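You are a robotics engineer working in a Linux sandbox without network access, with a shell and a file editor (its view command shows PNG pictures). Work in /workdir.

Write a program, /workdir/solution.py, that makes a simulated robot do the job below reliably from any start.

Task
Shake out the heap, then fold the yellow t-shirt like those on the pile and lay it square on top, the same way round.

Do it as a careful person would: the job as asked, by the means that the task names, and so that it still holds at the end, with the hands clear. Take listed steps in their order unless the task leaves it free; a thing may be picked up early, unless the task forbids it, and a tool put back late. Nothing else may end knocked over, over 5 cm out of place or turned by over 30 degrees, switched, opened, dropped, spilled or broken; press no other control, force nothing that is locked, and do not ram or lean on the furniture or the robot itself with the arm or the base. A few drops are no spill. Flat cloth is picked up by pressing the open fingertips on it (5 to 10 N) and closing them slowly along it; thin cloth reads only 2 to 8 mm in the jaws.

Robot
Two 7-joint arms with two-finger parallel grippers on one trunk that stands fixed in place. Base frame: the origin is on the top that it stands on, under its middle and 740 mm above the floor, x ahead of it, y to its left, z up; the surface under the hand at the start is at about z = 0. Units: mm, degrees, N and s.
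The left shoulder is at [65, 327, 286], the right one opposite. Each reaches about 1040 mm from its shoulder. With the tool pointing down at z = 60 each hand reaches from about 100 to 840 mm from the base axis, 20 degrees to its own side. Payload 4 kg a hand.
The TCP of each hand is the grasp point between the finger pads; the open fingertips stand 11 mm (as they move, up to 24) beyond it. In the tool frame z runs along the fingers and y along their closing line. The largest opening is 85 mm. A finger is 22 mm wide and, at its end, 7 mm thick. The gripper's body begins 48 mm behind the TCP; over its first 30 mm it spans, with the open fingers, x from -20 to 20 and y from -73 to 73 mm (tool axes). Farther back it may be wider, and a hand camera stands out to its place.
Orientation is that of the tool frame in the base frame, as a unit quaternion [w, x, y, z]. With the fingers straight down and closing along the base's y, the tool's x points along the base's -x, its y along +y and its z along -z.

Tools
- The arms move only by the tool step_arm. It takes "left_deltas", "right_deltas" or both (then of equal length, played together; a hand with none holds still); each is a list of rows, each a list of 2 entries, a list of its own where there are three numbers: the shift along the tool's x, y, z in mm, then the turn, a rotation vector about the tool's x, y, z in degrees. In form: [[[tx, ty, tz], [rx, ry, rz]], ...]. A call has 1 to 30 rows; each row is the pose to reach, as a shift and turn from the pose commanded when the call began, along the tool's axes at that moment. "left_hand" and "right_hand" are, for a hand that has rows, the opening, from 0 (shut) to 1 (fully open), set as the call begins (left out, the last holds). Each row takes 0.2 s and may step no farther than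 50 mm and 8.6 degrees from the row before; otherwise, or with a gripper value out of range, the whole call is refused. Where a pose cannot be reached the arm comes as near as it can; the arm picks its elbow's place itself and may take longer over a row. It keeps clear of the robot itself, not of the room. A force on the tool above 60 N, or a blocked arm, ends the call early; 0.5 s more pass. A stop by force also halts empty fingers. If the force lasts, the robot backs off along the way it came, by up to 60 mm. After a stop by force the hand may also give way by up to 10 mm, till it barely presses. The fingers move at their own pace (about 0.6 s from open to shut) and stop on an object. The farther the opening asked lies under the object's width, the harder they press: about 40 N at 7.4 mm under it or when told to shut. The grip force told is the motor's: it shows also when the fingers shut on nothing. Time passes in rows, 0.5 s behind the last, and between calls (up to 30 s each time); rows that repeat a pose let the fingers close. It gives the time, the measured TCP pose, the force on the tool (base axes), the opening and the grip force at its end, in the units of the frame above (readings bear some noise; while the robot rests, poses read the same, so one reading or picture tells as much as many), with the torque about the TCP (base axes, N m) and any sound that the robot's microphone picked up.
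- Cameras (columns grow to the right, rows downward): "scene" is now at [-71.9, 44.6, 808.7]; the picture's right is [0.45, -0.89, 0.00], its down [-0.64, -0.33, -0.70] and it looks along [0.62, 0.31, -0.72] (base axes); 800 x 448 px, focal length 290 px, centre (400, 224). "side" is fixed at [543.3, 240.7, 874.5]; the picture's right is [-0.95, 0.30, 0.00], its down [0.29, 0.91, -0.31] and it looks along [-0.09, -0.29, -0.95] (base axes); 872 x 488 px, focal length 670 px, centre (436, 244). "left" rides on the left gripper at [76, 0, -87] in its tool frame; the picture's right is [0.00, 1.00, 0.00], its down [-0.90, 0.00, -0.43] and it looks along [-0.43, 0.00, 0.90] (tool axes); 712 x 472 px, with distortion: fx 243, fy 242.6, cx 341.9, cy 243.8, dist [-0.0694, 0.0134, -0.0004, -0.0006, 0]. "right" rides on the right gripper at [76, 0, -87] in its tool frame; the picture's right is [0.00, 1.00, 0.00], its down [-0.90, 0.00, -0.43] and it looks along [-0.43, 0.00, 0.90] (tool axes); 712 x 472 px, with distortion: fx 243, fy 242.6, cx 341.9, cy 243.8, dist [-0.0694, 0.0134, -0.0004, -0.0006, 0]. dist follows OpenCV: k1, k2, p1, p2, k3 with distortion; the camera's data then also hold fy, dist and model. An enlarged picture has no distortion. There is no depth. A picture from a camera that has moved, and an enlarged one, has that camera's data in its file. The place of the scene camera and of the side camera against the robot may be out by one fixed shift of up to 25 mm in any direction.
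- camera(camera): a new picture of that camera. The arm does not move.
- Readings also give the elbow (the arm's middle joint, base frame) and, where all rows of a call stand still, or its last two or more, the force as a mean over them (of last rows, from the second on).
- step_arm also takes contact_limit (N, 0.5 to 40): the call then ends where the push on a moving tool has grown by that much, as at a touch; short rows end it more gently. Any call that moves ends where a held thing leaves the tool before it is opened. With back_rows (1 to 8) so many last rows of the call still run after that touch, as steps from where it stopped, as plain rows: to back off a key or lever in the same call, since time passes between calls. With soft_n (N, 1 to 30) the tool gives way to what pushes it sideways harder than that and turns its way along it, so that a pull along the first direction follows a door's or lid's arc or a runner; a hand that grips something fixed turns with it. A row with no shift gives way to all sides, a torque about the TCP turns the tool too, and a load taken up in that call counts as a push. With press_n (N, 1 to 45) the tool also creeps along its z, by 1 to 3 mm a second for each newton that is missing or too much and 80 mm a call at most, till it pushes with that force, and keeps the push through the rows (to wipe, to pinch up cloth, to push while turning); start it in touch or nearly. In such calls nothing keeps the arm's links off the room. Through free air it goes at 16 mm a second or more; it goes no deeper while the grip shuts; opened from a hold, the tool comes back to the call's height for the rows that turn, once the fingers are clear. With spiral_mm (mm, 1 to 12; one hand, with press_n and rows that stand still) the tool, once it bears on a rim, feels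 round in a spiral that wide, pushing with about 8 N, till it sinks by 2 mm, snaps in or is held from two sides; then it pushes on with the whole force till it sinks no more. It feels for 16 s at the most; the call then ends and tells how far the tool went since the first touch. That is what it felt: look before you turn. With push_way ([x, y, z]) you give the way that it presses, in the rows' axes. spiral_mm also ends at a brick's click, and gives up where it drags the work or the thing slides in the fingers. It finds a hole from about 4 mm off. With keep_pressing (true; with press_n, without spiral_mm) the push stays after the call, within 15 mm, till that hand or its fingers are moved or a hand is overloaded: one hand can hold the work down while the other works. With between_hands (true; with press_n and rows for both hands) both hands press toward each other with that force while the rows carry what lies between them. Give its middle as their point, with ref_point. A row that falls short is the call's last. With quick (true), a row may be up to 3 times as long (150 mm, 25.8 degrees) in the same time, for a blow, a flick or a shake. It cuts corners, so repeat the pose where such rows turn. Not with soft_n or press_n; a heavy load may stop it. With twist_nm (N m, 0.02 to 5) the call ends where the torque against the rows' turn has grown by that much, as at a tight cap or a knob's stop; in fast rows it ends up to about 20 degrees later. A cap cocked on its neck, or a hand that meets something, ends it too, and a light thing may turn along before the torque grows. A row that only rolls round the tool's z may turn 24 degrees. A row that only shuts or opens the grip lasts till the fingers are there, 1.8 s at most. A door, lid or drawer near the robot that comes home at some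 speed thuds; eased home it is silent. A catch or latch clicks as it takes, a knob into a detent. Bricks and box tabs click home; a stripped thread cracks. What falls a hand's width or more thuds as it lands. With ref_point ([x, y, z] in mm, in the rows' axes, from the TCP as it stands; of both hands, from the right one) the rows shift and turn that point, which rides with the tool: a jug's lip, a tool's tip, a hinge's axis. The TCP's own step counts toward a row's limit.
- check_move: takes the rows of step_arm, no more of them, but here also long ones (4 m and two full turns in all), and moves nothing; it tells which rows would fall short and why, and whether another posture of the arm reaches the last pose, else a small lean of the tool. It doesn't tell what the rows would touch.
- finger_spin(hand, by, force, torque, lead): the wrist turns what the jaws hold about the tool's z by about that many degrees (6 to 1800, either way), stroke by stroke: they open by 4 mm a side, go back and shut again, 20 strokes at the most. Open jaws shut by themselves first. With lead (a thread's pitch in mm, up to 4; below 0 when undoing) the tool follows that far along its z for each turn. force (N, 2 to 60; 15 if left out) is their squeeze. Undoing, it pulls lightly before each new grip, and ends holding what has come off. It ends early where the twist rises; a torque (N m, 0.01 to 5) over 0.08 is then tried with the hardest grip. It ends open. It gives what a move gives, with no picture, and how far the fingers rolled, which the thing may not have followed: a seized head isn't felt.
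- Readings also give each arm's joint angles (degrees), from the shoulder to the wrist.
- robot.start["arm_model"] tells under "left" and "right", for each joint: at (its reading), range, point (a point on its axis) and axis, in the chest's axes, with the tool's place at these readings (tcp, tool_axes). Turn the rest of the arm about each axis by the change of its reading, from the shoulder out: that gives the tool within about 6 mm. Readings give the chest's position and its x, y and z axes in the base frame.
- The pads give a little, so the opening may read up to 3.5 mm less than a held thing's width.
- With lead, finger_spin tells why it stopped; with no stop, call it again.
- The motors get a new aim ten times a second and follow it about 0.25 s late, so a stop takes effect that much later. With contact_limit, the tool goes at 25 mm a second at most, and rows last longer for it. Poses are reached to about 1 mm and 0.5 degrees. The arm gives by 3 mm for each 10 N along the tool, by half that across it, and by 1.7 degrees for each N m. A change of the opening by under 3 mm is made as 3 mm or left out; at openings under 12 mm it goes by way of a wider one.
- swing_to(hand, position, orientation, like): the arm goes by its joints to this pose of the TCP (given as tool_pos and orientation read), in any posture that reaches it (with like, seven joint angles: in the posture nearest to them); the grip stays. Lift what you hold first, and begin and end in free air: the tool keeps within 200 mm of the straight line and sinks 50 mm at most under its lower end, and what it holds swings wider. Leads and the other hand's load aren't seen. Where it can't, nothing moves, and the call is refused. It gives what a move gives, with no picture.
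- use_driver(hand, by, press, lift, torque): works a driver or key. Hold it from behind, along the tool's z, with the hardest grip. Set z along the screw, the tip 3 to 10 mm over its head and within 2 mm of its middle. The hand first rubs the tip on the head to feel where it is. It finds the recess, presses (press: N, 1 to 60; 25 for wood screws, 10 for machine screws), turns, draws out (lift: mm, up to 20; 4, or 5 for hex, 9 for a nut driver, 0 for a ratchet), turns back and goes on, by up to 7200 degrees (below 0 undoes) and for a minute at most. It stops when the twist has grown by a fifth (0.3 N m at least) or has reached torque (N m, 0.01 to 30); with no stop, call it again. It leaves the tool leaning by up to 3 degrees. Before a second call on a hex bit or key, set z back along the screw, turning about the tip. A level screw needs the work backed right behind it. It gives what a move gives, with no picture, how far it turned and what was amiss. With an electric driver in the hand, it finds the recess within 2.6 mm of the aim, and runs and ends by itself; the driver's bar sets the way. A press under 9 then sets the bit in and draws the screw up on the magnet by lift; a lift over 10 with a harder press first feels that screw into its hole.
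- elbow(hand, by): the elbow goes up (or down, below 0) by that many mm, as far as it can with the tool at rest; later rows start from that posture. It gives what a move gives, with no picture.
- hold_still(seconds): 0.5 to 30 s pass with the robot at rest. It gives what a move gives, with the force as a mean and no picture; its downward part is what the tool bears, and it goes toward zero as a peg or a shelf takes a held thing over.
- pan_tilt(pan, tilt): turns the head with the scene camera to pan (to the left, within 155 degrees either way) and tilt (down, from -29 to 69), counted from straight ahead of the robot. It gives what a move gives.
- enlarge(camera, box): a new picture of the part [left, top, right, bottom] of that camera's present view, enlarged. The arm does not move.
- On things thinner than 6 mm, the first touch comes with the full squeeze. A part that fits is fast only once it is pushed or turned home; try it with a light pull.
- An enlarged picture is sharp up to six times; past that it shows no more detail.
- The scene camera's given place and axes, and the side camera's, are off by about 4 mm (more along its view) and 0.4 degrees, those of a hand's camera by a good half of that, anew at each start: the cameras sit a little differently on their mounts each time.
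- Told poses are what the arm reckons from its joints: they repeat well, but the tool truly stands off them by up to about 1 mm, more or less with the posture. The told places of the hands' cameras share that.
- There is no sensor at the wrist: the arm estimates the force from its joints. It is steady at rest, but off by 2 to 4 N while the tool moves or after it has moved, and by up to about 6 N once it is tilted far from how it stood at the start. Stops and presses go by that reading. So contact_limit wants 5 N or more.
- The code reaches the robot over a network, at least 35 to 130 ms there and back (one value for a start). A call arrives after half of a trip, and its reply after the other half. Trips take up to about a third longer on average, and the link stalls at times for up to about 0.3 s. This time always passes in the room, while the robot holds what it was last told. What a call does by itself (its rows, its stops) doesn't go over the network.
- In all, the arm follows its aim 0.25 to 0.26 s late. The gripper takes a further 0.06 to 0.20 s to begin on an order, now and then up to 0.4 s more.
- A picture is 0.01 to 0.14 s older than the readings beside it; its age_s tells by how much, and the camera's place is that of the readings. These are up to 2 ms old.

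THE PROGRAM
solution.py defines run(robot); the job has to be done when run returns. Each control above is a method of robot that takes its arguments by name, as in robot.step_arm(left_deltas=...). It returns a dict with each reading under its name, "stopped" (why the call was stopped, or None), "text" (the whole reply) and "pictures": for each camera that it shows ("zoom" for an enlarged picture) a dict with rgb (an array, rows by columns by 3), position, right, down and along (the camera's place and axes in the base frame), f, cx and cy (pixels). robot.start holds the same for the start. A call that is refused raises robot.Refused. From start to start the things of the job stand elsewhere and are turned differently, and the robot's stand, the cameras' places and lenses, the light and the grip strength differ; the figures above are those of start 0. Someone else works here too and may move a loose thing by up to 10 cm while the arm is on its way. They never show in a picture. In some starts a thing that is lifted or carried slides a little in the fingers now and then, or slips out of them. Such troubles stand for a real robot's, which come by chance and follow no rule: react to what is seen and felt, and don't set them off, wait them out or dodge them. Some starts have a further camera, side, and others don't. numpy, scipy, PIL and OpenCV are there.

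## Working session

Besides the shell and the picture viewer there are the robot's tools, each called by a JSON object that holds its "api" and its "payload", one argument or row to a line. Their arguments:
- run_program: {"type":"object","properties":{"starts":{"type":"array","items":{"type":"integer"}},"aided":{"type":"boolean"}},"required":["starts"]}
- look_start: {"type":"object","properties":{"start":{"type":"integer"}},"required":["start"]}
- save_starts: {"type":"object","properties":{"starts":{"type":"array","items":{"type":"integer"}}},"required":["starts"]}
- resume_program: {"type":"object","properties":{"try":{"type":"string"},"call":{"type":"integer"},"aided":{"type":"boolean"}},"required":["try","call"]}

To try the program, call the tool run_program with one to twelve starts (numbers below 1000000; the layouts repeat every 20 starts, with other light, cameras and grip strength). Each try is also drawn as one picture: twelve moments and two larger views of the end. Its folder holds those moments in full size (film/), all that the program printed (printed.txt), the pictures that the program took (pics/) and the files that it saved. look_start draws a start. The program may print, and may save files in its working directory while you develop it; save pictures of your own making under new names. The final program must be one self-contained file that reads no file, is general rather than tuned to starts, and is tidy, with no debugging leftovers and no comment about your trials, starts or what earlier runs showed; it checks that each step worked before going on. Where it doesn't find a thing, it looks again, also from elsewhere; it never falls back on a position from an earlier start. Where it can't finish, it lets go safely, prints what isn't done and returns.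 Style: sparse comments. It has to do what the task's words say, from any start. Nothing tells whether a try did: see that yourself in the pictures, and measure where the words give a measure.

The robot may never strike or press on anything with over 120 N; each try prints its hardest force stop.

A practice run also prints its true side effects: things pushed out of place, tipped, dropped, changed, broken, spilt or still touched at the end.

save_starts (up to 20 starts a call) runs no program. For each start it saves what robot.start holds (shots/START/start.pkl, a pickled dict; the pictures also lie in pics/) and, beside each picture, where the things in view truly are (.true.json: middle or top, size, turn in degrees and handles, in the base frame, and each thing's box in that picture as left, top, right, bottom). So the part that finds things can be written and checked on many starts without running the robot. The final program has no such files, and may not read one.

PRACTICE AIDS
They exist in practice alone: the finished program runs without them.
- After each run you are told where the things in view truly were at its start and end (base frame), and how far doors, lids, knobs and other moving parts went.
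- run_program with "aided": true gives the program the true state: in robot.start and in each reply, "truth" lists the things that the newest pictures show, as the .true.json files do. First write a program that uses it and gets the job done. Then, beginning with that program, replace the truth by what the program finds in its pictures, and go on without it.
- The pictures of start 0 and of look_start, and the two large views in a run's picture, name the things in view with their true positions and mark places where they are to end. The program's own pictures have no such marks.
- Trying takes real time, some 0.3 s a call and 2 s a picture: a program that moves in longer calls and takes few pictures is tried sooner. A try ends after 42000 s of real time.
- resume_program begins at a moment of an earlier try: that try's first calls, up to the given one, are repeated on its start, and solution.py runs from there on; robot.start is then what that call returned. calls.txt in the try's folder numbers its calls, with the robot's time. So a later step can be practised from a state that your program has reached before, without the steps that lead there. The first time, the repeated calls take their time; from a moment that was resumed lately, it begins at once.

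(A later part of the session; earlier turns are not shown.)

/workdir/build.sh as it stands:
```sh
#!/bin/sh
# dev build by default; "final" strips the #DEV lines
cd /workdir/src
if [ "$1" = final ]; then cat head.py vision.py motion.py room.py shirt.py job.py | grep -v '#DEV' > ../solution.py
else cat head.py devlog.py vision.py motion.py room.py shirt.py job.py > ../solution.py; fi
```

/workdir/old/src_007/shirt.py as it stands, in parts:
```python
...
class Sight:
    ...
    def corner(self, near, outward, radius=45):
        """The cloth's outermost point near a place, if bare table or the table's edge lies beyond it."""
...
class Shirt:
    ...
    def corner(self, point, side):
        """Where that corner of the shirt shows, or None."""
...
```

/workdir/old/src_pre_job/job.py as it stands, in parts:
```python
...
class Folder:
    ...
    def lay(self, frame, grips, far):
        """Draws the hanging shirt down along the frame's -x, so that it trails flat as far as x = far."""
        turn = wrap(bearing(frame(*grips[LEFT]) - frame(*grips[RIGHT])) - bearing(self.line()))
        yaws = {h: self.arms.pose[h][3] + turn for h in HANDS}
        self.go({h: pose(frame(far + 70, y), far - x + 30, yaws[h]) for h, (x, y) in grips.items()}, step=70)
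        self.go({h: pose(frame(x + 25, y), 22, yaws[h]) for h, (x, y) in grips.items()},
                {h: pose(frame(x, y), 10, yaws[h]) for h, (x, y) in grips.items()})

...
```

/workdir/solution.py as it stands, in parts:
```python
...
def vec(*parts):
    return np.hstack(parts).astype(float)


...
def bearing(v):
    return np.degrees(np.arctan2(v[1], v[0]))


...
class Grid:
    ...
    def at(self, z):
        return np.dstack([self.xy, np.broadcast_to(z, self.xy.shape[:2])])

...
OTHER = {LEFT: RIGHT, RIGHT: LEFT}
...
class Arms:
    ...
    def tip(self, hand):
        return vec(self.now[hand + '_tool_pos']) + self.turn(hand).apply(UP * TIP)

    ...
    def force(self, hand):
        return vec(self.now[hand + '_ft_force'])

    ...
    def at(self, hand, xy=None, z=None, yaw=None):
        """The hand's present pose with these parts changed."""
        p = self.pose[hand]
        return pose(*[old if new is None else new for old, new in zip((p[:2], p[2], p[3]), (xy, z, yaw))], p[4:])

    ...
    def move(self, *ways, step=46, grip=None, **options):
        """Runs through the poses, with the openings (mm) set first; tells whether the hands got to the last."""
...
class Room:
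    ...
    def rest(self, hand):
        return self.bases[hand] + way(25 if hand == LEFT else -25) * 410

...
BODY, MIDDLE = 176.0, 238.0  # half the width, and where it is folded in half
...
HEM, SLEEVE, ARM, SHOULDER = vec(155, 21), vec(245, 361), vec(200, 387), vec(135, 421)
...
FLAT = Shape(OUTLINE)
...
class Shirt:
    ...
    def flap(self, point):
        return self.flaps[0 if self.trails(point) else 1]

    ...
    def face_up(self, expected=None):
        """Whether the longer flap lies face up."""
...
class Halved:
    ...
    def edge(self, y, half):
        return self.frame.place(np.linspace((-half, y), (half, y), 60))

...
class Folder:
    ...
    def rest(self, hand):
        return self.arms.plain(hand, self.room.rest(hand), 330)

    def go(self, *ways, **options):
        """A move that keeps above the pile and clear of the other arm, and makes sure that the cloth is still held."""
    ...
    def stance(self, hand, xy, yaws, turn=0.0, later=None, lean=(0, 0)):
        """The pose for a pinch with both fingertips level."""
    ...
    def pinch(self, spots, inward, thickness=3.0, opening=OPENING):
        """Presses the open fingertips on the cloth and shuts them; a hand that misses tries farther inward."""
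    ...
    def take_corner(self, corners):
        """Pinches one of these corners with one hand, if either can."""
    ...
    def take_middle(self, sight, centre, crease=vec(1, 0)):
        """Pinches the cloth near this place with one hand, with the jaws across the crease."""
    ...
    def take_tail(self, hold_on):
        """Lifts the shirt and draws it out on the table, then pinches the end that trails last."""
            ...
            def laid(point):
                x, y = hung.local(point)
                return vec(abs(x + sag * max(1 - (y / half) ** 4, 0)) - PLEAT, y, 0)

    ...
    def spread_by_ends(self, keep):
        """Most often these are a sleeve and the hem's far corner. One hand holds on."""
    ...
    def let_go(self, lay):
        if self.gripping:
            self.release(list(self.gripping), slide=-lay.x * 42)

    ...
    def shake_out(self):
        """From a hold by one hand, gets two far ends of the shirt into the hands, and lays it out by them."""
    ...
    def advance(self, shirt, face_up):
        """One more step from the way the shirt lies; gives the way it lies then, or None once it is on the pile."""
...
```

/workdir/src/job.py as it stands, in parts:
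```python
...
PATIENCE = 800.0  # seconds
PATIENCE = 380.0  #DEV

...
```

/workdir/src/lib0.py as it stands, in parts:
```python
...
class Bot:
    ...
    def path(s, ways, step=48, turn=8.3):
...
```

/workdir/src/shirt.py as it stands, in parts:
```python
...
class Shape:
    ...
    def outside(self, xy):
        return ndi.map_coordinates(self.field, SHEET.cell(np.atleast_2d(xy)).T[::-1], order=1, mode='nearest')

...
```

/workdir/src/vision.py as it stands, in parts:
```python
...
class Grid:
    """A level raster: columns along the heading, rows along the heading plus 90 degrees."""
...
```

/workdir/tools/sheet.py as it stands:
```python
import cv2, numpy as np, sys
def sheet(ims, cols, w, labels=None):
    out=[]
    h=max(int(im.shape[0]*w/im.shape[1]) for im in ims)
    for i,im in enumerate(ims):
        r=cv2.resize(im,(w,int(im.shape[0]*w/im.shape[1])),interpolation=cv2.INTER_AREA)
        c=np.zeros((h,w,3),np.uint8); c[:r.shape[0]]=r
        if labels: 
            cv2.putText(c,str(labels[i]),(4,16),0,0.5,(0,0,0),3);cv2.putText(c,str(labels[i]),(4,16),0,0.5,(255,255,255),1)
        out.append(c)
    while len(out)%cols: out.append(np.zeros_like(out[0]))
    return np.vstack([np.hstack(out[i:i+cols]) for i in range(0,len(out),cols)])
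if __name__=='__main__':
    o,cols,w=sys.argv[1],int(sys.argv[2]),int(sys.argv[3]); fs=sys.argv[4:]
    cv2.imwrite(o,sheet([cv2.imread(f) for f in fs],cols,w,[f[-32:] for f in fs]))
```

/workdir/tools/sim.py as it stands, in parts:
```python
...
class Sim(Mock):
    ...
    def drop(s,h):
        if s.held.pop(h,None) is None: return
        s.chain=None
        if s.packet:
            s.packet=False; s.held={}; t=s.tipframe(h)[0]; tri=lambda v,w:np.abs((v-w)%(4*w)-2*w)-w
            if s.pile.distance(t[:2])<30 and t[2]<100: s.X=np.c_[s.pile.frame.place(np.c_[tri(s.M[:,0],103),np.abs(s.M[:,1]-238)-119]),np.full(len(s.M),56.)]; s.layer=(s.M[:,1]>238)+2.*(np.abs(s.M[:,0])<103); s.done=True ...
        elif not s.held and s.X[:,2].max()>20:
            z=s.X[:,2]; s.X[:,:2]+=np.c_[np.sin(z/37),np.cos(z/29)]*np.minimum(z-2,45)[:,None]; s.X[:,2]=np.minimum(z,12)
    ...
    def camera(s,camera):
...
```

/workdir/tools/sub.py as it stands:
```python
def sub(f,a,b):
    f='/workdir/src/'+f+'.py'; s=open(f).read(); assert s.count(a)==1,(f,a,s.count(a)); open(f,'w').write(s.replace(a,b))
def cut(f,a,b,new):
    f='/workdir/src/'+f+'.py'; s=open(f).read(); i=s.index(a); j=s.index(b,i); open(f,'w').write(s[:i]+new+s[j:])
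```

View /tmp/s.png

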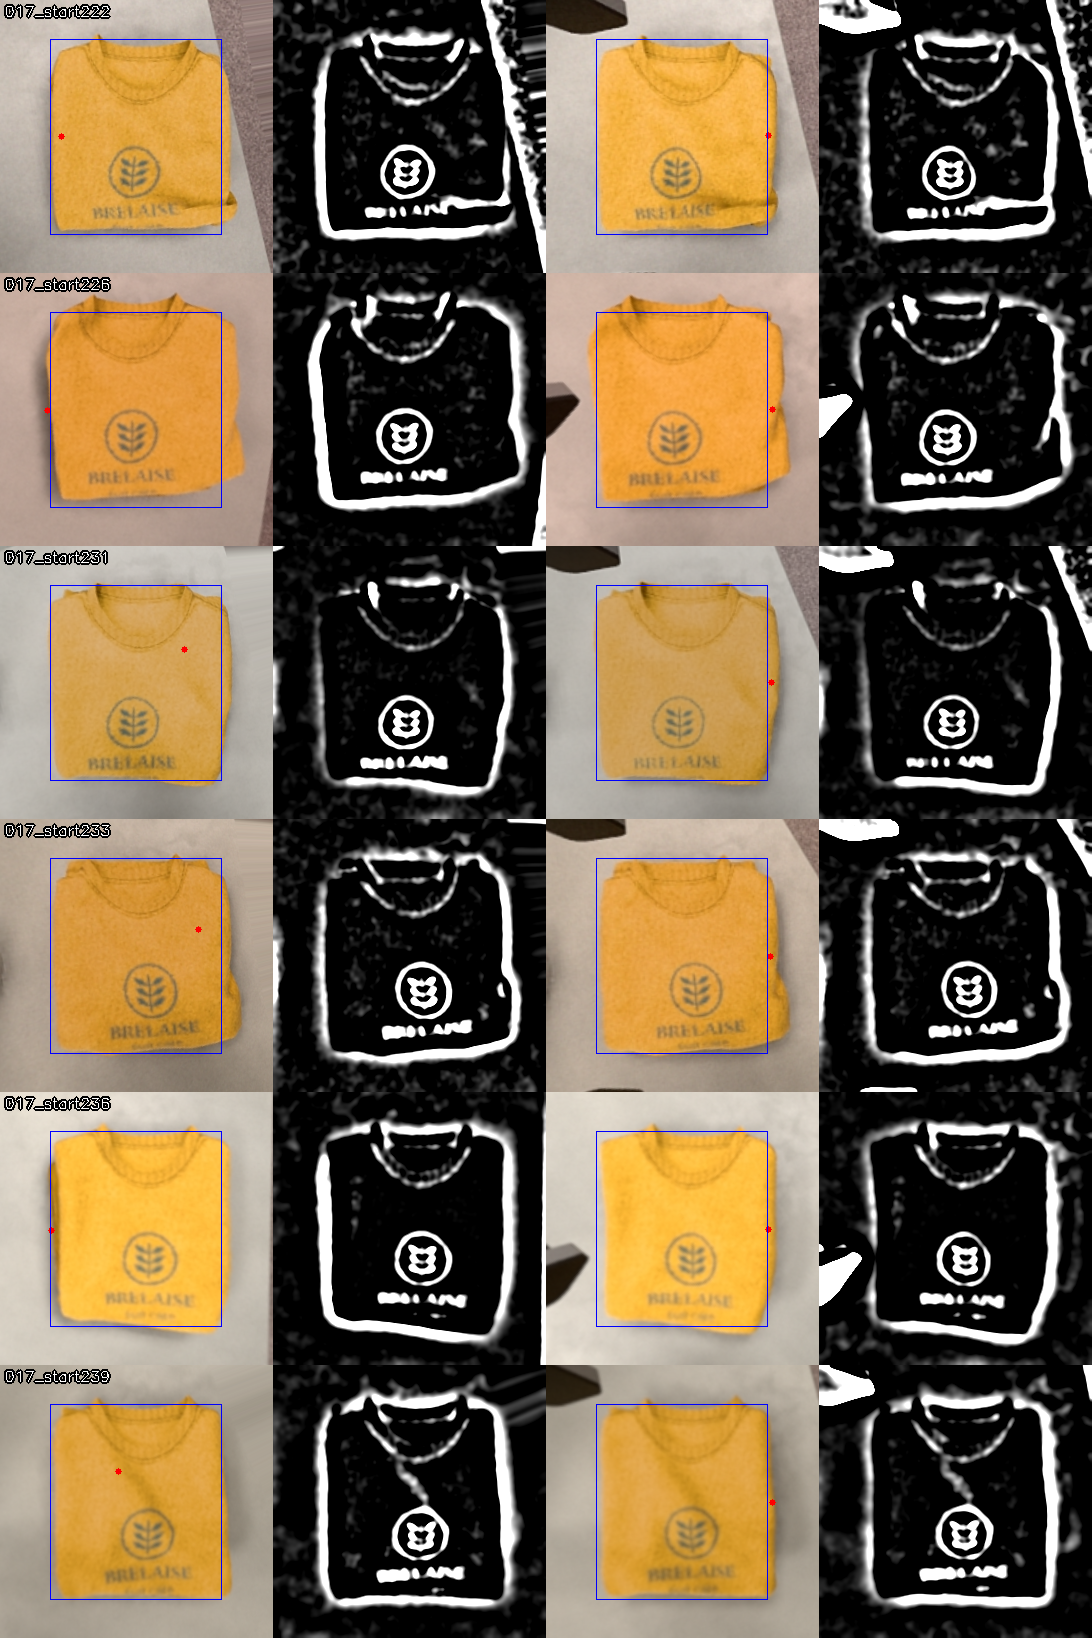

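```bash
cd /workdir && cat tools/plans2.py; cat tools/allsim.sh; sed -n 1,200p tools/sim.py | head -150
```

```text
import sys,time,numpy as np,cv2; sys.path[:0]=['/workdir','/workdir/tools']
import solution as S
from lays import room,R
from sheet import sheet
import os; os.chdir('/tmp'); S.log=lambda *a:None
ims=[]; M=np.array([-1,1]); k=.27
for i in map(int,sys.argv[1:] or range(20)):
  F=S.Folder(R); F.room=room(i); F.note_pile(F.room.pile); P=F.room.pile
  px=lambda p:np.round(np.c_[170-np.atleast_2d(p)[:,1]*k*.9,260-np.atleast_2d(p)[:,0]*k*.9]).astype(np.int32)
  g=np.stack(np.meshgrid(np.arange(340),np.arange(280)),-1); xy=np.dstack([(260-g[...,1])/k/.9,(170-g[...,0])/k/.9])
  im=np.full((280,340,3),60,np.uint8); im[F.room.inside(xy)>0]=230; im[P.distance(xy)<0]=(40,190,240)
  cv2.line(im,*map(tuple,px([P.frame(0,0),P.frame(0,115)])),(0,0,0),2)
  for b in(*F.room.bases.values(),(0,0)): cv2.circle(im,tuple(px(b)[0]),12,(90,90,90),-1)
  W=S.WAIST; then=[(W[0],W[1]),(W[1],W[0])]; txt=''
  def draw(l,r,c,f,col):
      global txt
      txt+=f' {c:.0f}'
      if f:
          o=S.hanging(l,r).local(S.OUTLINE); o[:,0]=abs(o[:,0])-19; cv2.polylines(im,[px(f.place(o))],True,col,1)
          for s,cc in((1,(0,160,0)),(-1,(160,0,160))): cv2.circle(im,tuple(px(f(0,s*S.norm(l-r)/2))[0]),3,cc,-1)
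  l,r=S.ARM,S.ARM*M
  draw(l,r,*F.plan(l,r,[1,-1],then),(0,0,255))
  l,r=S.HEM*M,S.SLEEVE
  draw(l,r,*F.plan(l,r,(1,-1),[[S.ARM*M,r]],sag=50),(255,0,0))
  cv2.putText(im,f'{i}: '+txt,(4,18),0,.55,(255,255,255),2); ims.append(im)
cv2.imwrite('/workdir/v/plans.png',sheet(ims[:30],5,340))
#!/bin/bash
# usage: allsim.sh list...
export OMP_NUM_THREADS=1 OPENBLAS_NUM_THREADS=1
cd /workdir; printf '%s\n' "$@" | xargs -P2 -n1 python tools/sim.py 2>&1 | grep -v '^Not done' | cut -c1-420
"Kinematic robot + geometric cloth + renderer: for logic and reach tests only."
import sys,numpy as np,cv2,inspect; sys.path[:0]=['/workdir','/workdir/tools']
import solution as S
from mock import Mock,Refused,Rot
from layouts import layout
class Sim(Mock):
    def __init__(s,i,slips=()):
        super().__init__(i%20); s.rng=np.random.default_rng(i); s.slips=list(slips); s.start.pop('truth')
        (a,b),heap,piles=layout(i%20); m=i%20 in(6,16)
        s.N=np.array([S.way(45+90*k) for k in range(4)]); s.o=S.vec(a,900 if m else 800-b,800-a if m else 900,b)
        p=piles[0]; s.pile=S.Pile(*p['centre'][:2],p['yaw']+90,202,230,36); s.top=41
        r=11.; gx,gy=np.meshgrid(np.arange(-26,26),np.arange(0,44)); cells=[(x,y) for x,y in zip(gx.ravel(),gy.ravel()) if cv2.pointPolygonTest(S.OUTLINE.astype(np.float32),(float((x+.5)*r),float((y+.5)*r)),False)>0]
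        idx={}; s.Q=np.array([[idx.setdefault((x+i_,y+j),len(idx)) for i_,j in((0,0),(1,0),(1,1),(0,1))] for x,y in cells])
        s.M=np.array(list(idx),float)*r; c=s.M[s.Q].mean(1); s.ink=(np.abs(c[:,0])<45)&(c[:,1]>255)&(c[:,1]<345)&(np.arange(len(c))%2==0)
        ang=s.rng.uniform(0,6.3); R=np.array([[np.cos(ang),np.sin(ang)],[-np.sin(ang),np.cos(ang)]]); P=(s.M-s.rng.uniform((-100,120),(100,350)))@R
        tri=lambda v,w:np.abs((v+w)%(4*w)-2*w)-w
        Z=tri(P,95); Z*=(np.abs(Z).max(1)/(S.norm(Z)+1e-6)*(.85+.25*np.sin(3*np.arctan2(Z[:,1],Z[:,0]))))[:,None]; s.X=np.c_[Z+heap['centre'][:2],np.full(len(P),30.)]; s.layer=s.rng.random(len(P)); s.held={}; s.heap=True; s.film=[]; s.chain=None; s.face=1; s.packet=False; s.done=False
        s.base={c:s.start['pictures'][c] for c in('scene','left','right')}; s.rays={}; s.mingap=999; s.maxsw=0
    def tipframe(s,h):
        p,R,_,_=s.A[h].fk(s.q[h]); return p+R[:,2]*24,R
    def cloth(s):
        if not s.held or s.packet: return
        hs=[h for h in S.HANDS if h in s.held]; t=np.array([s.tipframe(h)[0] for h in hs]); m=np.array([s.held[h] for h in hs]); head=t.mean(0)
        if s.chain is None:
            if t[:,2].min()<115: return
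            if len(hs)==1:
                d=s.M-m[0]; s.r=S.norm(d); tail=s.r.argmax()
                if abs(m[0,0])>200 and s.rng.random()<.25: tail=S.norm(s.M-(-np.sign(m[0,0])*275,371)).argmin()
                s.r=np.minimum(s.r,s.r[tail]-.3*S.norm(s.M-s.M[tail])).clip(0); b=d@S.across(S.unit(d[tail])); s.lat=55*np.sin(b/90)*np.minimum(1,(s.r[tail]+20-s.r)/110)*np.minimum(1,s.r/150+.1); s.flap=np.ones(len(d)); s.r*=.97
            else:
                hung=S.hanging(*m); x,y=hung.local(s.M).T; s.r=np.abs(x)-19; s.lat=y; s.flap=np.sign(x+1e-6); s.sense=hung.sense
            away=S.unit((s.X[s.r.argmax()]-head)[:2]); s.chain=head+np.arange(0,s.r.max()+20,10)[:,None]*S.vec(away,0)
        C=s.chain; old=C[0].copy()
        for k in np.linspace(0,1,8)[1:]:
            C[0]=old+(head-old)*k
            for j in range(1,len(C)):
                z=max(C[j-1,2]-10,2); h=np.sqrt(max(100-(C[j-1,2]-z)**2,0)); v=C[j,:2]-C[j-1,:2]
                if S.norm(v)<1e-3: v=(old-head)[:2]+1e-6
                if len(hs)==2: n=S.across(S.unit((t[0]-t[1])[:2])); v=n*(np.sign(v@n) or 1)
                C[j]=S.vec(C[j-1,:2]+S.unit(v)*h,z)
        if len(hs)==2 and head[2]<60:
            n=S.across(S.unit((t[0]-t[1])[:2])); n*=np.sign((C[-1]-head)[:2]@n); C[:]=S.vec(head[:2],2)+np.arange(len(C))[:,None]*10*S.vec(n,0)
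        tr=S.unit((C[-1]-C[0])[:2]+1e-6); U=S.unit((t[0]-t[1])[:2]) if len(hs)==2 else S.across(tr)
        s.X=np.stack([np.interp(s.r,np.arange(len(C))*10,C[:,j]) for j in range(3)],1)+s.lat[:,None]*S.vec(U,0)+np.minimum(s.r,0)[:,None]*S.vec(tr,0); s.heap=False
        s.layer=s.flap*(s.sense*np.sign(S.across(tr)@U)*s.face) if len(hs)==2 else s.rng.random(len(s.M))
    def close(s,h,w):
        t,R=s.tipframe(h); loc=(s.X-t)@R
        ids=np.flatnonzero((np.abs(loc[:,0])<13)&(np.abs(loc[:,1])<w/2+2)&(loc[:,2]<(70 if s.heap else 16))&(loc[:,2]>-30))
        if not len(ids): s.w[h]=0.; S.log('      mock miss',h,t); return
        s.packet='stack' in [f.function for f in inspect.stack()]
        ids=ids[s.layer[ids]>=s.layer[ids].max()-1e-6]; n=ids[S.norm(loc[ids,:2]).argmin()]
        s.held[h]=S.vec(s.rng.choice([-1,1])*s.rng.uniform(20,100),s.rng.uniform(60,160)) if s.heap else s.M[n]; s.w[h]=4.; s.chain=None
        P=s.X[s.Q[(s.Q==n).any(1)][0]]; s.face=np.sign(np.cross(P[2]-P[0],P[3]-P[1])[2]) or 1
        if 'take_tail' in [f.function for f in inspect.stack()]:
            c=S.OUTLINE[S.norm(S.OUTLINE-s.held[h]).argmin()]; s.held[h]=c+S.unit(S.vec(0,238)-c)*25
        S.log('      mock grip',h,s.held[h],len(ids),'face',s.face)
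    def drop(s,h):
        if s.held.pop(h,None) is None: return
        s.chain=None
        if s.packet:
            s.packet=False; s.held={}; t=s.tipframe(h)[0]; tri=lambda v,w:np.abs((v-w)%(4*w)-2*w)-w
            if s.pile.distance(t[:2])<30 and t[2]<100: s.X=np.c_[s.pile.frame.place(np.c_[tri(s.M[:,0],103),np.abs(s.M[:,1]-238)-119]),np.full(len(s.M),56.)]; s.layer=(s.M[:,1]>238)+2.*(np.abs(s.M[:,0])<103); s.done=True; s.top=63
        elif not s.held and s.X[:,2].max()>20:
            z=s.X[:,2]; s.X[:,:2]+=np.c_[np.sin(z/37),np.cos(z/29)]*np.minimum(z-2,45)[:,None]; s.X[:,2]=np.minimum(z,12)
    def taut(s):
        if len(s.held)<2 or s.packet: return -1e9
        return S.norm(s.tipframe('left')[0]-s.tipframe('right')[0])-S.norm(s.held['left']-s.held['right'])
    def elbow(s,hand,by):
        a=s.A[hand]; q=s.q[hand]; p,R,P,_=a.fk(q); z0=P[3][2]
        for _ in range(60):
            t,M,P,A=a.fk(q); n=np.linalg.svd(np.vstack([np.cross(A,t-P).T,300*A.T]))[2][-1]
            c=[a.ik(p,Rot.from_matrix(R),q+k*.04*n) for k in(1,-1)]; c=[x for x,e in c if e<1.5]
            best=max(c+[q],key=lambda x:a.fk(x)[2][3][2])
            if best is q or a.fk(best)[2][3][2]>z0+by: break
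            q=best
        s.t+=1+np.degrees(np.abs(q-s.q[hand])).max()/40; s.q[hand]=q; return s.read()
    def step_arm(s,**kw):
        hs=[h for h in s.A if h+'_deltas' in kw]; n=len(kw[hs[0]+'_deltas']); assert 1<=n<=30
        k=3 if kw.get('quick') else 1; txt=''; stop=None
        assert not(kw.get('quick') and ('press_n' in kw or 'contact_limit' in kw))
        base={h:s.A[h].fk(s.q[h])[:2] for h in hs}; prev={h:(np.zeros(3),Rot.identity()) for h in hs}; shut=[]
        for h in s.A:
            if h+'_hand' in kw:
                assert h in hs and 0<=kw[h+'_hand']<=1
                if kw[h+'_hand']==0: shut.append(h)
                else: s.w[h]=85*kw[h+'_hand']; s.drop(h)
        for h in shut:
            if h not in s.held: s.close(h,s.w[h])
        for i in range(n):
            dt=.2
            for h in hs:
                t,r=kw[h+'_deltas'][i]; t=np.array(t); r=Rot.from_rotvec(r,degrees=True); d=np.linalg.norm(t-prev[h][0])
                if d>50*k or np.degrees((prev[h][1].inv()*r).magnitude())>8.6*k: s.bad.append((round(s.t),'REFUSED')); raise Refused(f'row {i} {d} {np.degrees((prev[h][1].inv()*r).magnitude())}')
                if 'contact_limit' in kw: dt=max(dt,d/25)
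                prev[h]=(t,r); p,R=base[h]; q0=s.q[h].copy()
                q,e=s.A[h].ik(p+R@t,Rot.from_matrix(R)*r,q0); dq=np.degrees(np.abs(q-q0)).max(); dt=max(dt,dq/60); s.q[h]=q; s.maxsw=max(s.maxsw,abs(np.degrees(q[2])))
                if dq>18 and 'fast' not in txt: txt+=f'\n{h} fast {dq:.0f}'
                if e>3 and 'short' not in txt: txt+=f'\n{h} short row {i} by {e:.0f} q {np.degrees(q).round()}'
                tip=s.tipframe(h)[0]
                if s.pile.distance(tip[:2])<14 and tip[2]<40 or tip[2]<-6: txt+=f'\n{h} HITS at {tip}'
            s.cloth(); s.t+=dt
            d,m=s.sep(); s.mingap=min(s.mingap,d)
            if (d<0 or m<0) and 'close' not in txt: txt+=f'\nrow {i} close: arms {d:.0f} mast {m:.0f}'
            if 'contact_limit' in kw and s.taut()>-5: stop='touch'; break
            if 'contact_limit' in kw and len(hs)==1 and not s.held and s.w[hs[0]]==0 and s.pile.distance(s.tipframe(hs[0])[0][:2])<0 and s.tipframe(hs[0])[0][2]<41:
                h=hs[0]; p,R=s.A[h].fk(s.q[h])[:2]; s.q[h],_=s.A[h].ik(S.vec(p[:2],65),Rot.from_matrix(R),s.q[h]); stop='touch'; txt=''; break
            if s.taut()>60: txt+=f'\nTORN {s.taut():.0f}'; s.drop('left'); s.w['left']=0.
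            if s.slips and s.t>s.slips[0] and s.held: s.slips.pop(0); h=s.rng.choice(list(s.held)); s.drop(h); s.w[h]=0.; stop='left the tool'; break
        if txt: s.bad.append((round(s.t),txt))
        s.t+=.5; L=s.read(txt); L['stopped']=stop
        return L
    def render(s,pic,cam):
        H,W=pic['rgb'].shape[:2]
        if cam not in s.rays:
            uv=np.stack(np.meshgrid(np.arange(W)+.5,np.arange(H)+.5),-1).reshape(-1,1,2).astype(np.float32)
            K=np.array([[pic['f'],0,pic['cx']],[0,pic.get('fy',pic['f']),pic['cy']],[0,0,1]]); s.rays[cam]=cv2.undistortPoints(uv,K,np.array([0]*5 if pic.get('dist') is None else pic['dist'],float)).reshape(H,W,2)
        r=s.rays[cam]; C=np.array(pic['position']); D=r[...,:1]*pic['right']+r[...,1:]*pic['down']+pic['along']; at=lambda z:C[:2]+D[...,:2]*((z-C[2])/np.minimum(D[...,2:],-1e-3))
        im=np.where(((s.o-at(0)@s.N.T).min(-1)>0)[...,None],[200,203,200],s.rng.normal(0,12,(H,W,1))+[150,125,130]).clip(0,255).astype(np.uint8)
        for z in(8,22,36): im[s.pile.distance(at(z))<0]=(235,175,40)
        l=s.pile.frame.local(at(36)); im[(S.norm(l-(0,-50))<32)&(np.sin(l[...,0]/3)>0)]=(150,140,100)
        u,v=S.project(pic,s.X); P=s.X[s.Q]; nrm=np.cross(P[:,2]-P[:,0],P[:,3]-P[:,1]); front=((C-P[:,0])*nrm).sum(1)>0
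        for j in np.argsort(np.maximum(P[:,:,2].mean(1)-14,0)*1e3+s.layer[s.Q].mean(1)):
            q=s.Q[j]
            if u[q].min()<-2000: continue
            cv2.fillConvexPoly(im,(np.c_[u[q]-.5,v[q]-.5]*8).astype(np.int32),(130,130,110) if front[j] and s.ink[j] else (240,180,42) if front[j] else (236,176,40),8,3)
        im[S.covered(pic)>0]=30; return cv2.GaussianBlur(im,(0,0),.7)
    def camera(s,camera):
        pic=dict(s.base[camera])
        for k in('position','right','down','along'): pic[k]=np.array(pic[k],float)
        if camera!='scene':
            p,R,_,_=s.A[camera].fk(s.q[camera]); pic.update(position=p+R@[76,0,-87],right=R@[0,1,0],down=R@[-.903,0,-.43],along=R@[-.43,0,.903])
        pic['rgb']=s.render(pic,camera)
        if not s.film or s.film[-1][0]!=round(s.t):
            top=dict(position=S.vec(380,100,1500),right=S.vec(0,-1,0),down=S.vec(-1,0,0),along=S.vec(0,0,-1),f=380,cx=150,cy=130,rgb=np.zeros((260,300,3),np.uint8)); s.film.append((round(s.t),s.render(top,'top')[...,::-1]))
        return {'pictures':{camera:pic},'text':''}
if __name__=='__main__':
    import os,traceback,time; from sheet import sheet
    cv2.setNumThreads(1)
    for a in sys.argv[1:]:
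        i,*slips=map(int,a.split(',')); os.makedirs(f'/tmp/m{i}',exist_ok=True); os.chdir(f'/tmp/m{i}'); S.LOGFILE=None; S.DUMPS[0]=0; S.SNAP=False; m=Sim(i,slips); t0=time.time()
        try: S.run(m)
        except Exception: traceback.print_exc(limit=-4)
        cv2.imwrite('film.png',sheet([f for _,f in m.film],6,300,[t for t,_ in m.film]))
        print(i,'DONE' if m.done else 'no','t',round(m.t),'cpu',round(time.time()-t0),'gap',round(m.mingap),'sw',round(m.maxsw),[x.strip() for x in open('log.txt') if 'LOST' in x],str(m.bad)[:300],flush=True)
```

```bash
cd /workdir && cat > /tmp/ed.py <<'EOF'
import sys; sys.path.insert(0,'/workdir/tools')
from sub import sub,cut
# 1 pinch
sub('job',"""            arms.move(*[{h: arms.at(h) for h in spots}] * 2, press_n=7)
""","""            for _ in range(4):
                arms.move(*[{h: arms.at(h, z=arms.tip(h)[2]) for h in spots}] * 2, press_n=7)
                if all(arms.tip(h)[2] < 6 or arms.force(h)[2] > 3 for h in spots):
                    break
""")
# 2 overhang
sub('room',"""                'taut':""","""                'over': np.clip((20 - edge) / 50, 0, 1) / .06,
                'taut':""")
sub('room',"""            total = self.whim * self.chance.random()
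            for kind, point, weight in spots:
                column, row = n + np.round(point[:2] @ axes / self.grid.res).astype(int)
                total = total + weight * self.maps[kind][row - 110:row + 111:2, column - 70:column + 91:2]
""","""            sums = [self.whim * self.chance.random(), 0]
            for kind, point, weight in spots:
                column, row = n + np.round(point[:2] @ axes / self.grid.res).astype(int)
                sums[kind == 'over'] += weight * self.maps[kind][row - 110:row + 111:2, column - 70:column + 91:2]
            # A shirt slides off once enough of it hangs over the table's edge.
            total = sums[0] + sums[1] ** 3
""")
sub('job',"""PARTS = [vec(x, y) for x in np.linspace(-BODY, BODY, 6) for y in np.linspace(0, 440, 7)] + [vec(-260, 350), vec(260, 350)]
""","""PARTS = [vec(x, y) for x in np.linspace(-BODY, BODY, 6) for y in np.linspace(0, 440, 7)] + [vec(-260, 350), vec(260, 350)]
WEIGHT = FLAT.core[(FLAT.core // 9 % 7 == 3).all(1)]
""")
sub('job',"""            spots += [('rim',""","""            spots += [('over', laid(point), 1 / len(WEIGHT)) for point in WEIGHT]
            spots += [('rim',""")
# 3 three tails
sub('job',"""        self.corner[taker] = HEM if hold_on and self.corner[hand][1] > MIDDLE else SLEEVE
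""","""        self.corner[taker] = SHOULDER if not hold_on else HEM if self.corner[hand][1] > MIDDLE else SLEEVE
""")
cut('job',"    def shake_out(self):","    def advance(",'''    def shake_out(self):
        """From a hold by one hand, goes from end to end until the hands have a sleeve and the hem, and lays the shirt out by them."""
        self.over_pile = False
        while len(self.gripping) == 1:
            (hand,) = self.gripping
            self.take_tail(hold_on=self.corner[hand] is not None)
            if self.corner[hand] is SHOULDER and hand in self.gripping and len(self.gripping) == 2:
                self.drop(hand)
        shirt = self.spread_by_ends(max(HANDS, key=lambda h: self.corner[h][1]))
        return shirt, shirt.face_up()

    def take_anew(self, shirt):
        """Gets one hand on a sure corner, or else on the shirt's middle; a hold is not kept twice running."""
        holds = self.holds(shirt)
        held = [hold for hold in holds if hold.hand and hold.flaw < 3 and shirt.fit > .9]
        self.held_on = bool(held) and not self.held_on
        if self.held_on:
            self.corner[held[0].hand] = held[0].point
            return
        self.let_go(shirt.lay)
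        self.take_corner([hold for hold in holds if not hold.hand and (hold.point[1] < 50 or hold.flat and hold.point[1] > MIDDLE)])
        if not self.gripping:
            centre = shirt.flap(vec(0, MIDDLE))(0, MIDDLE) if shirt.fit > .85 else shirt.sight.points.mean(0)
            self.take_middle(shirt.sight, centre, shirt.lay.y)

''')
sub('job',"""        if not hold_on:
            self.gripping = set()
            arms.move(grip={hand: 85})
""","""        if not hold_on:
            self.drop(hand)
""")
sub('job',"""    def span(self):""","""    def drop(self, hand):
        self.gripping.remove(hand)
        self.arms.move(grip={hand: 85})

    def span(self):""")
sub('job',"c.flaw + 5 * (c.point[1] < MIDDLE), h, c)","c.flaw + 6 * (c.point[1] > MIDDLE), h, c)")
sub('job',"        if cost < 20:\n            self.go({OTHER[hand]: self.rest(OTHER[hand])}, step=100)\n            self.pinch({hand: self.stance(hand, corner.place, bearing(corner.inward) + vec(0, 180))}, {hand: corner.inward})",
"        if cost < 24:\n            self.go({OTHER[hand]: self.rest(OTHER[hand])}, step=100)\n            self.pinch({hand: self.stance(hand, corner.place, bearing(corner.inward) + vec(0, 180))}, {hand: corner.inward}, 4, 42)")
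sub('shirt',"(vec(155, 75), 5), (SHOULDER, 6)","(vec(155, 75), 5)")
# 4 packet
sub('job',"TUCK = (84, 396), (3, 335), (-121, 212), (-45, 128), (48, 36), (82, 20)","TUCK = (92, 396), (11, 335), (-113, 212), (-37, 128), (55, 36), (88, 20)")
sub('job',"            arms.robot.camera(camera=hand)  #DEV\n","")
EOF
python /tmp/ed.py && ./build.sh && python -c "
import solution as S; print(len(S.WEIGHT)); print(S.WEIGHT.astype(int).tolist())"; cp v/plans.png v/plans_old.png; python tools/plans2.py
```

```text
44
[[-159, 34], [-96, 34], [-33, 34], [29, 34], [92, 34], [156, 34], [-159, 97], [-96, 97], [-33, 97], [29, 97], [92, 97], [156, 97], [-159, 160], [-96, 160], [-33, 160], [29, 160], [93, 160], [156, 160], [-159, 223], [-96, 223], [-33, 223], [30, 223], [93, 223], [156, 223], [-159, 286], [-96, 286], [-33, 286], [30, 286], [93, 286], [156, 286], [-222, 349], [-159, 349], [-96, 349], [-32, 349], [30, 349], [93, 349], [156, 349], [219, 349], [-159, 412], [-95, 412], [-32, 412], [30, 412], [93, 412], [156, 412]]
```

View /workdir/v/plans.png

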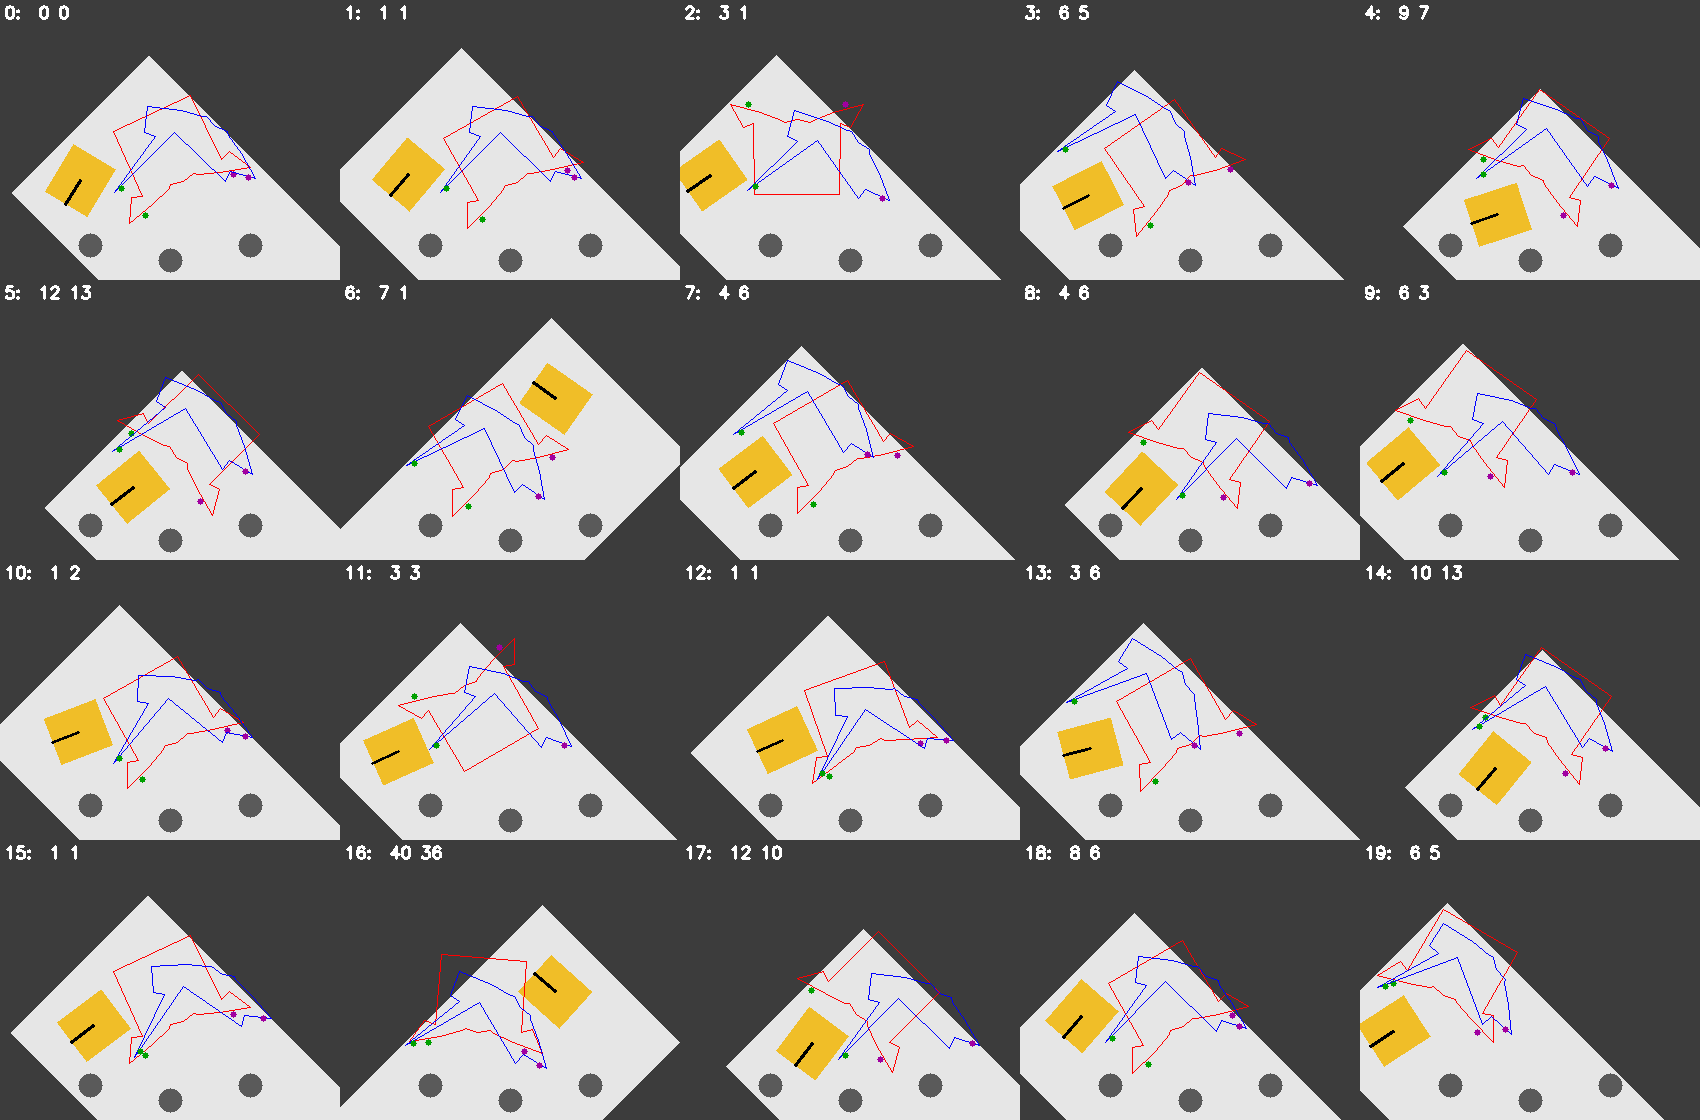

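```bash
cd /workdir && python - <<'EOF'
import sys; sys.path.insert(0,'/workdir/tools')
from sub import sub,cut
sub('job',"WEIGHT = FLAT.core[(FLAT.core // 9 % 7 == 3).all(1)]","WEIGHT = [point for point in Grid((0, MIDDLE), 300, 55).xy.reshape(-1, 2) if FLAT.outside(point) < 0]")
sub('job',"is SHOULDER and hand in self.gripping and len","is SHOULDER and len")
EOF
./build.sh; grep -n "def sep" -A14 tools/mock.py; sed -i 's/^PATIENCE = 380.0  #DEV/PATIENCE = 420.0  #DEV/' src/job.py; ./build.sh; time tools/allsim.sh $(seq 0 19)
```

```text
28:    def sep(s):
29-        pts={}
30-        for h,a in s.A.items():
31-            p,R,P,_=a.fk(s.q[h]); c=[]
32-            for A,B,r in((P[1],P[3],48),(P[3],P[5],45),(P[5],p-R[:,2]*110,45),(p-R[:,2]*110,p-R[:,2]*48,40),(p-R[:,2]*48,p,12)):
33-                c+=[np.r_[A+(B-A)*k,r] for k in np.linspace(0,1,8)]
34-            c+=[np.r_[p+R@[76,0,-87],25],np.r_[p+R@[55,0,-160],30]]+[np.r_[p+R@[0,k*(25+s.w[h]*.35),-50],20] for k in(-1,1)]
35-            pts[h]=np.array(c)
36-        a,b=pts['left'],pts['right']
37-        d=(np.linalg.norm(a[:,None,:3]-b[None,:,:3],axis=2)-a[:,None,3]-b[None,:,3]).min()
38-        mast=np.array([[0,0,50],[40,0,100],[0,0,150]]+[[-z*.08,0,z] for z in range(200,850,50)])
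39-        m=min((np.linalg.norm(c[:,None,:3]-mast[None],axis=2)-c[:,None,3]-45).min() for c in(a,b))
40-        return d,m
41-    def step_arm(s,**kw):
42-        hs=[h for h in s.A if h+'_deltas' in kw]; n=len(kw[hs[0]+'_deltas']); assert 1<=n<=30
1 DONE t 193 cpu 12 gap 50 sw 52 [] []
0 DONE t 196 cpu 12 gap 51 sw 142 [] [(191, '\nleft fast 27'), (195, '\nleft fast 21')]
2 DONE t 193 cpu 12 gap 50 sw 158 [] [(189, '\nleft fast 34')]
3 DONE t 204 cpu 12 gap 34 sw 70 [] [(25, '\nright fast 19'), (68, '\nright fast 19')]
4 DONE t 197 cpu 13 gap 34 sw 68 [] [(31, '\nright fast 23'), (182, '\nrow 2 close: arms 271 mast -1')]
6 DONE t 202 cpu 12 gap 34 sw 120 [] [(29, '\nright fast 42'), (30, '\nright fast 33')]
5 no t 427 cpu 26 gap 91 sw 66 [] [(31, '\nright fast 25')]
7 DONE t 190 cpu 13 gap 51 sw 59 [] [(25, '\nright fast 21')]
8 DONE t 341 cpu 20 gap 32 sw 83 [] [(30, '\nright fast 19'), (149, '\nleft fast 19'), (186, '\nleft fast 18'), (235, '\nleft HITS at [207.  57.  39.]'), (237, '\nrow 0 close: arms 262 mast -8')]
9 DONE t 248 cpu 15 gap 51 sw 63 [] [(25, '\nright fast 21')]
10 DONE t 203 cpu 12 gap 51 sw 74 [] [(31, '\nright fast 31')]
11 DONE t 197 cpu 12 gap 59 sw 77 [] [(25, '\nright fast 21'), (63, '\nright fast 18'), (68, '\nright fast 19')]
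12 DONE t 199 cpu 12 gap 23 sw 64 [] []
13 DONE t 202 cpu 12 gap 51 sw 55 [] [(25, '\nright fast 19')]
14 DONE t 200 cpu 13 gap 50 sw 64 [] [(30, '\nright fast 19'), (177, '\nrow 12 close: arms 76 mast -0'), (178, '\nrow 0 close: arms 69 mast -7'), (179, '\nrow 0 close: arms 69 mast -33'), (182, '\nrow 0 close: arms 213 mast -34'), (185, '\nrow 0 close: arms 289 mast -28')]
15 DONE t 197 cpu 13 gap 91 sw 54 [] []
16 DONE t 207 cpu 13 gap 47 sw 87 [] [(102, '\nleft fast 20'), (114, '\nright fast 26'), (180, '\nleft fast 19')]
17 DONE t 252 cpu 16 gap 32 sw 114 [] [(30, '\nright fast 18'), (251, '\nleft fast 41')]
18 DONE t 194 cpu 13 gap 63 sw 68 [] [(31, '\nright fast 27')]
19 DONE t 450 cpu 24 gap 51 sw 76 [] []
real	2m39.987s
user	4m51.317s
sys	0m2.824s
```

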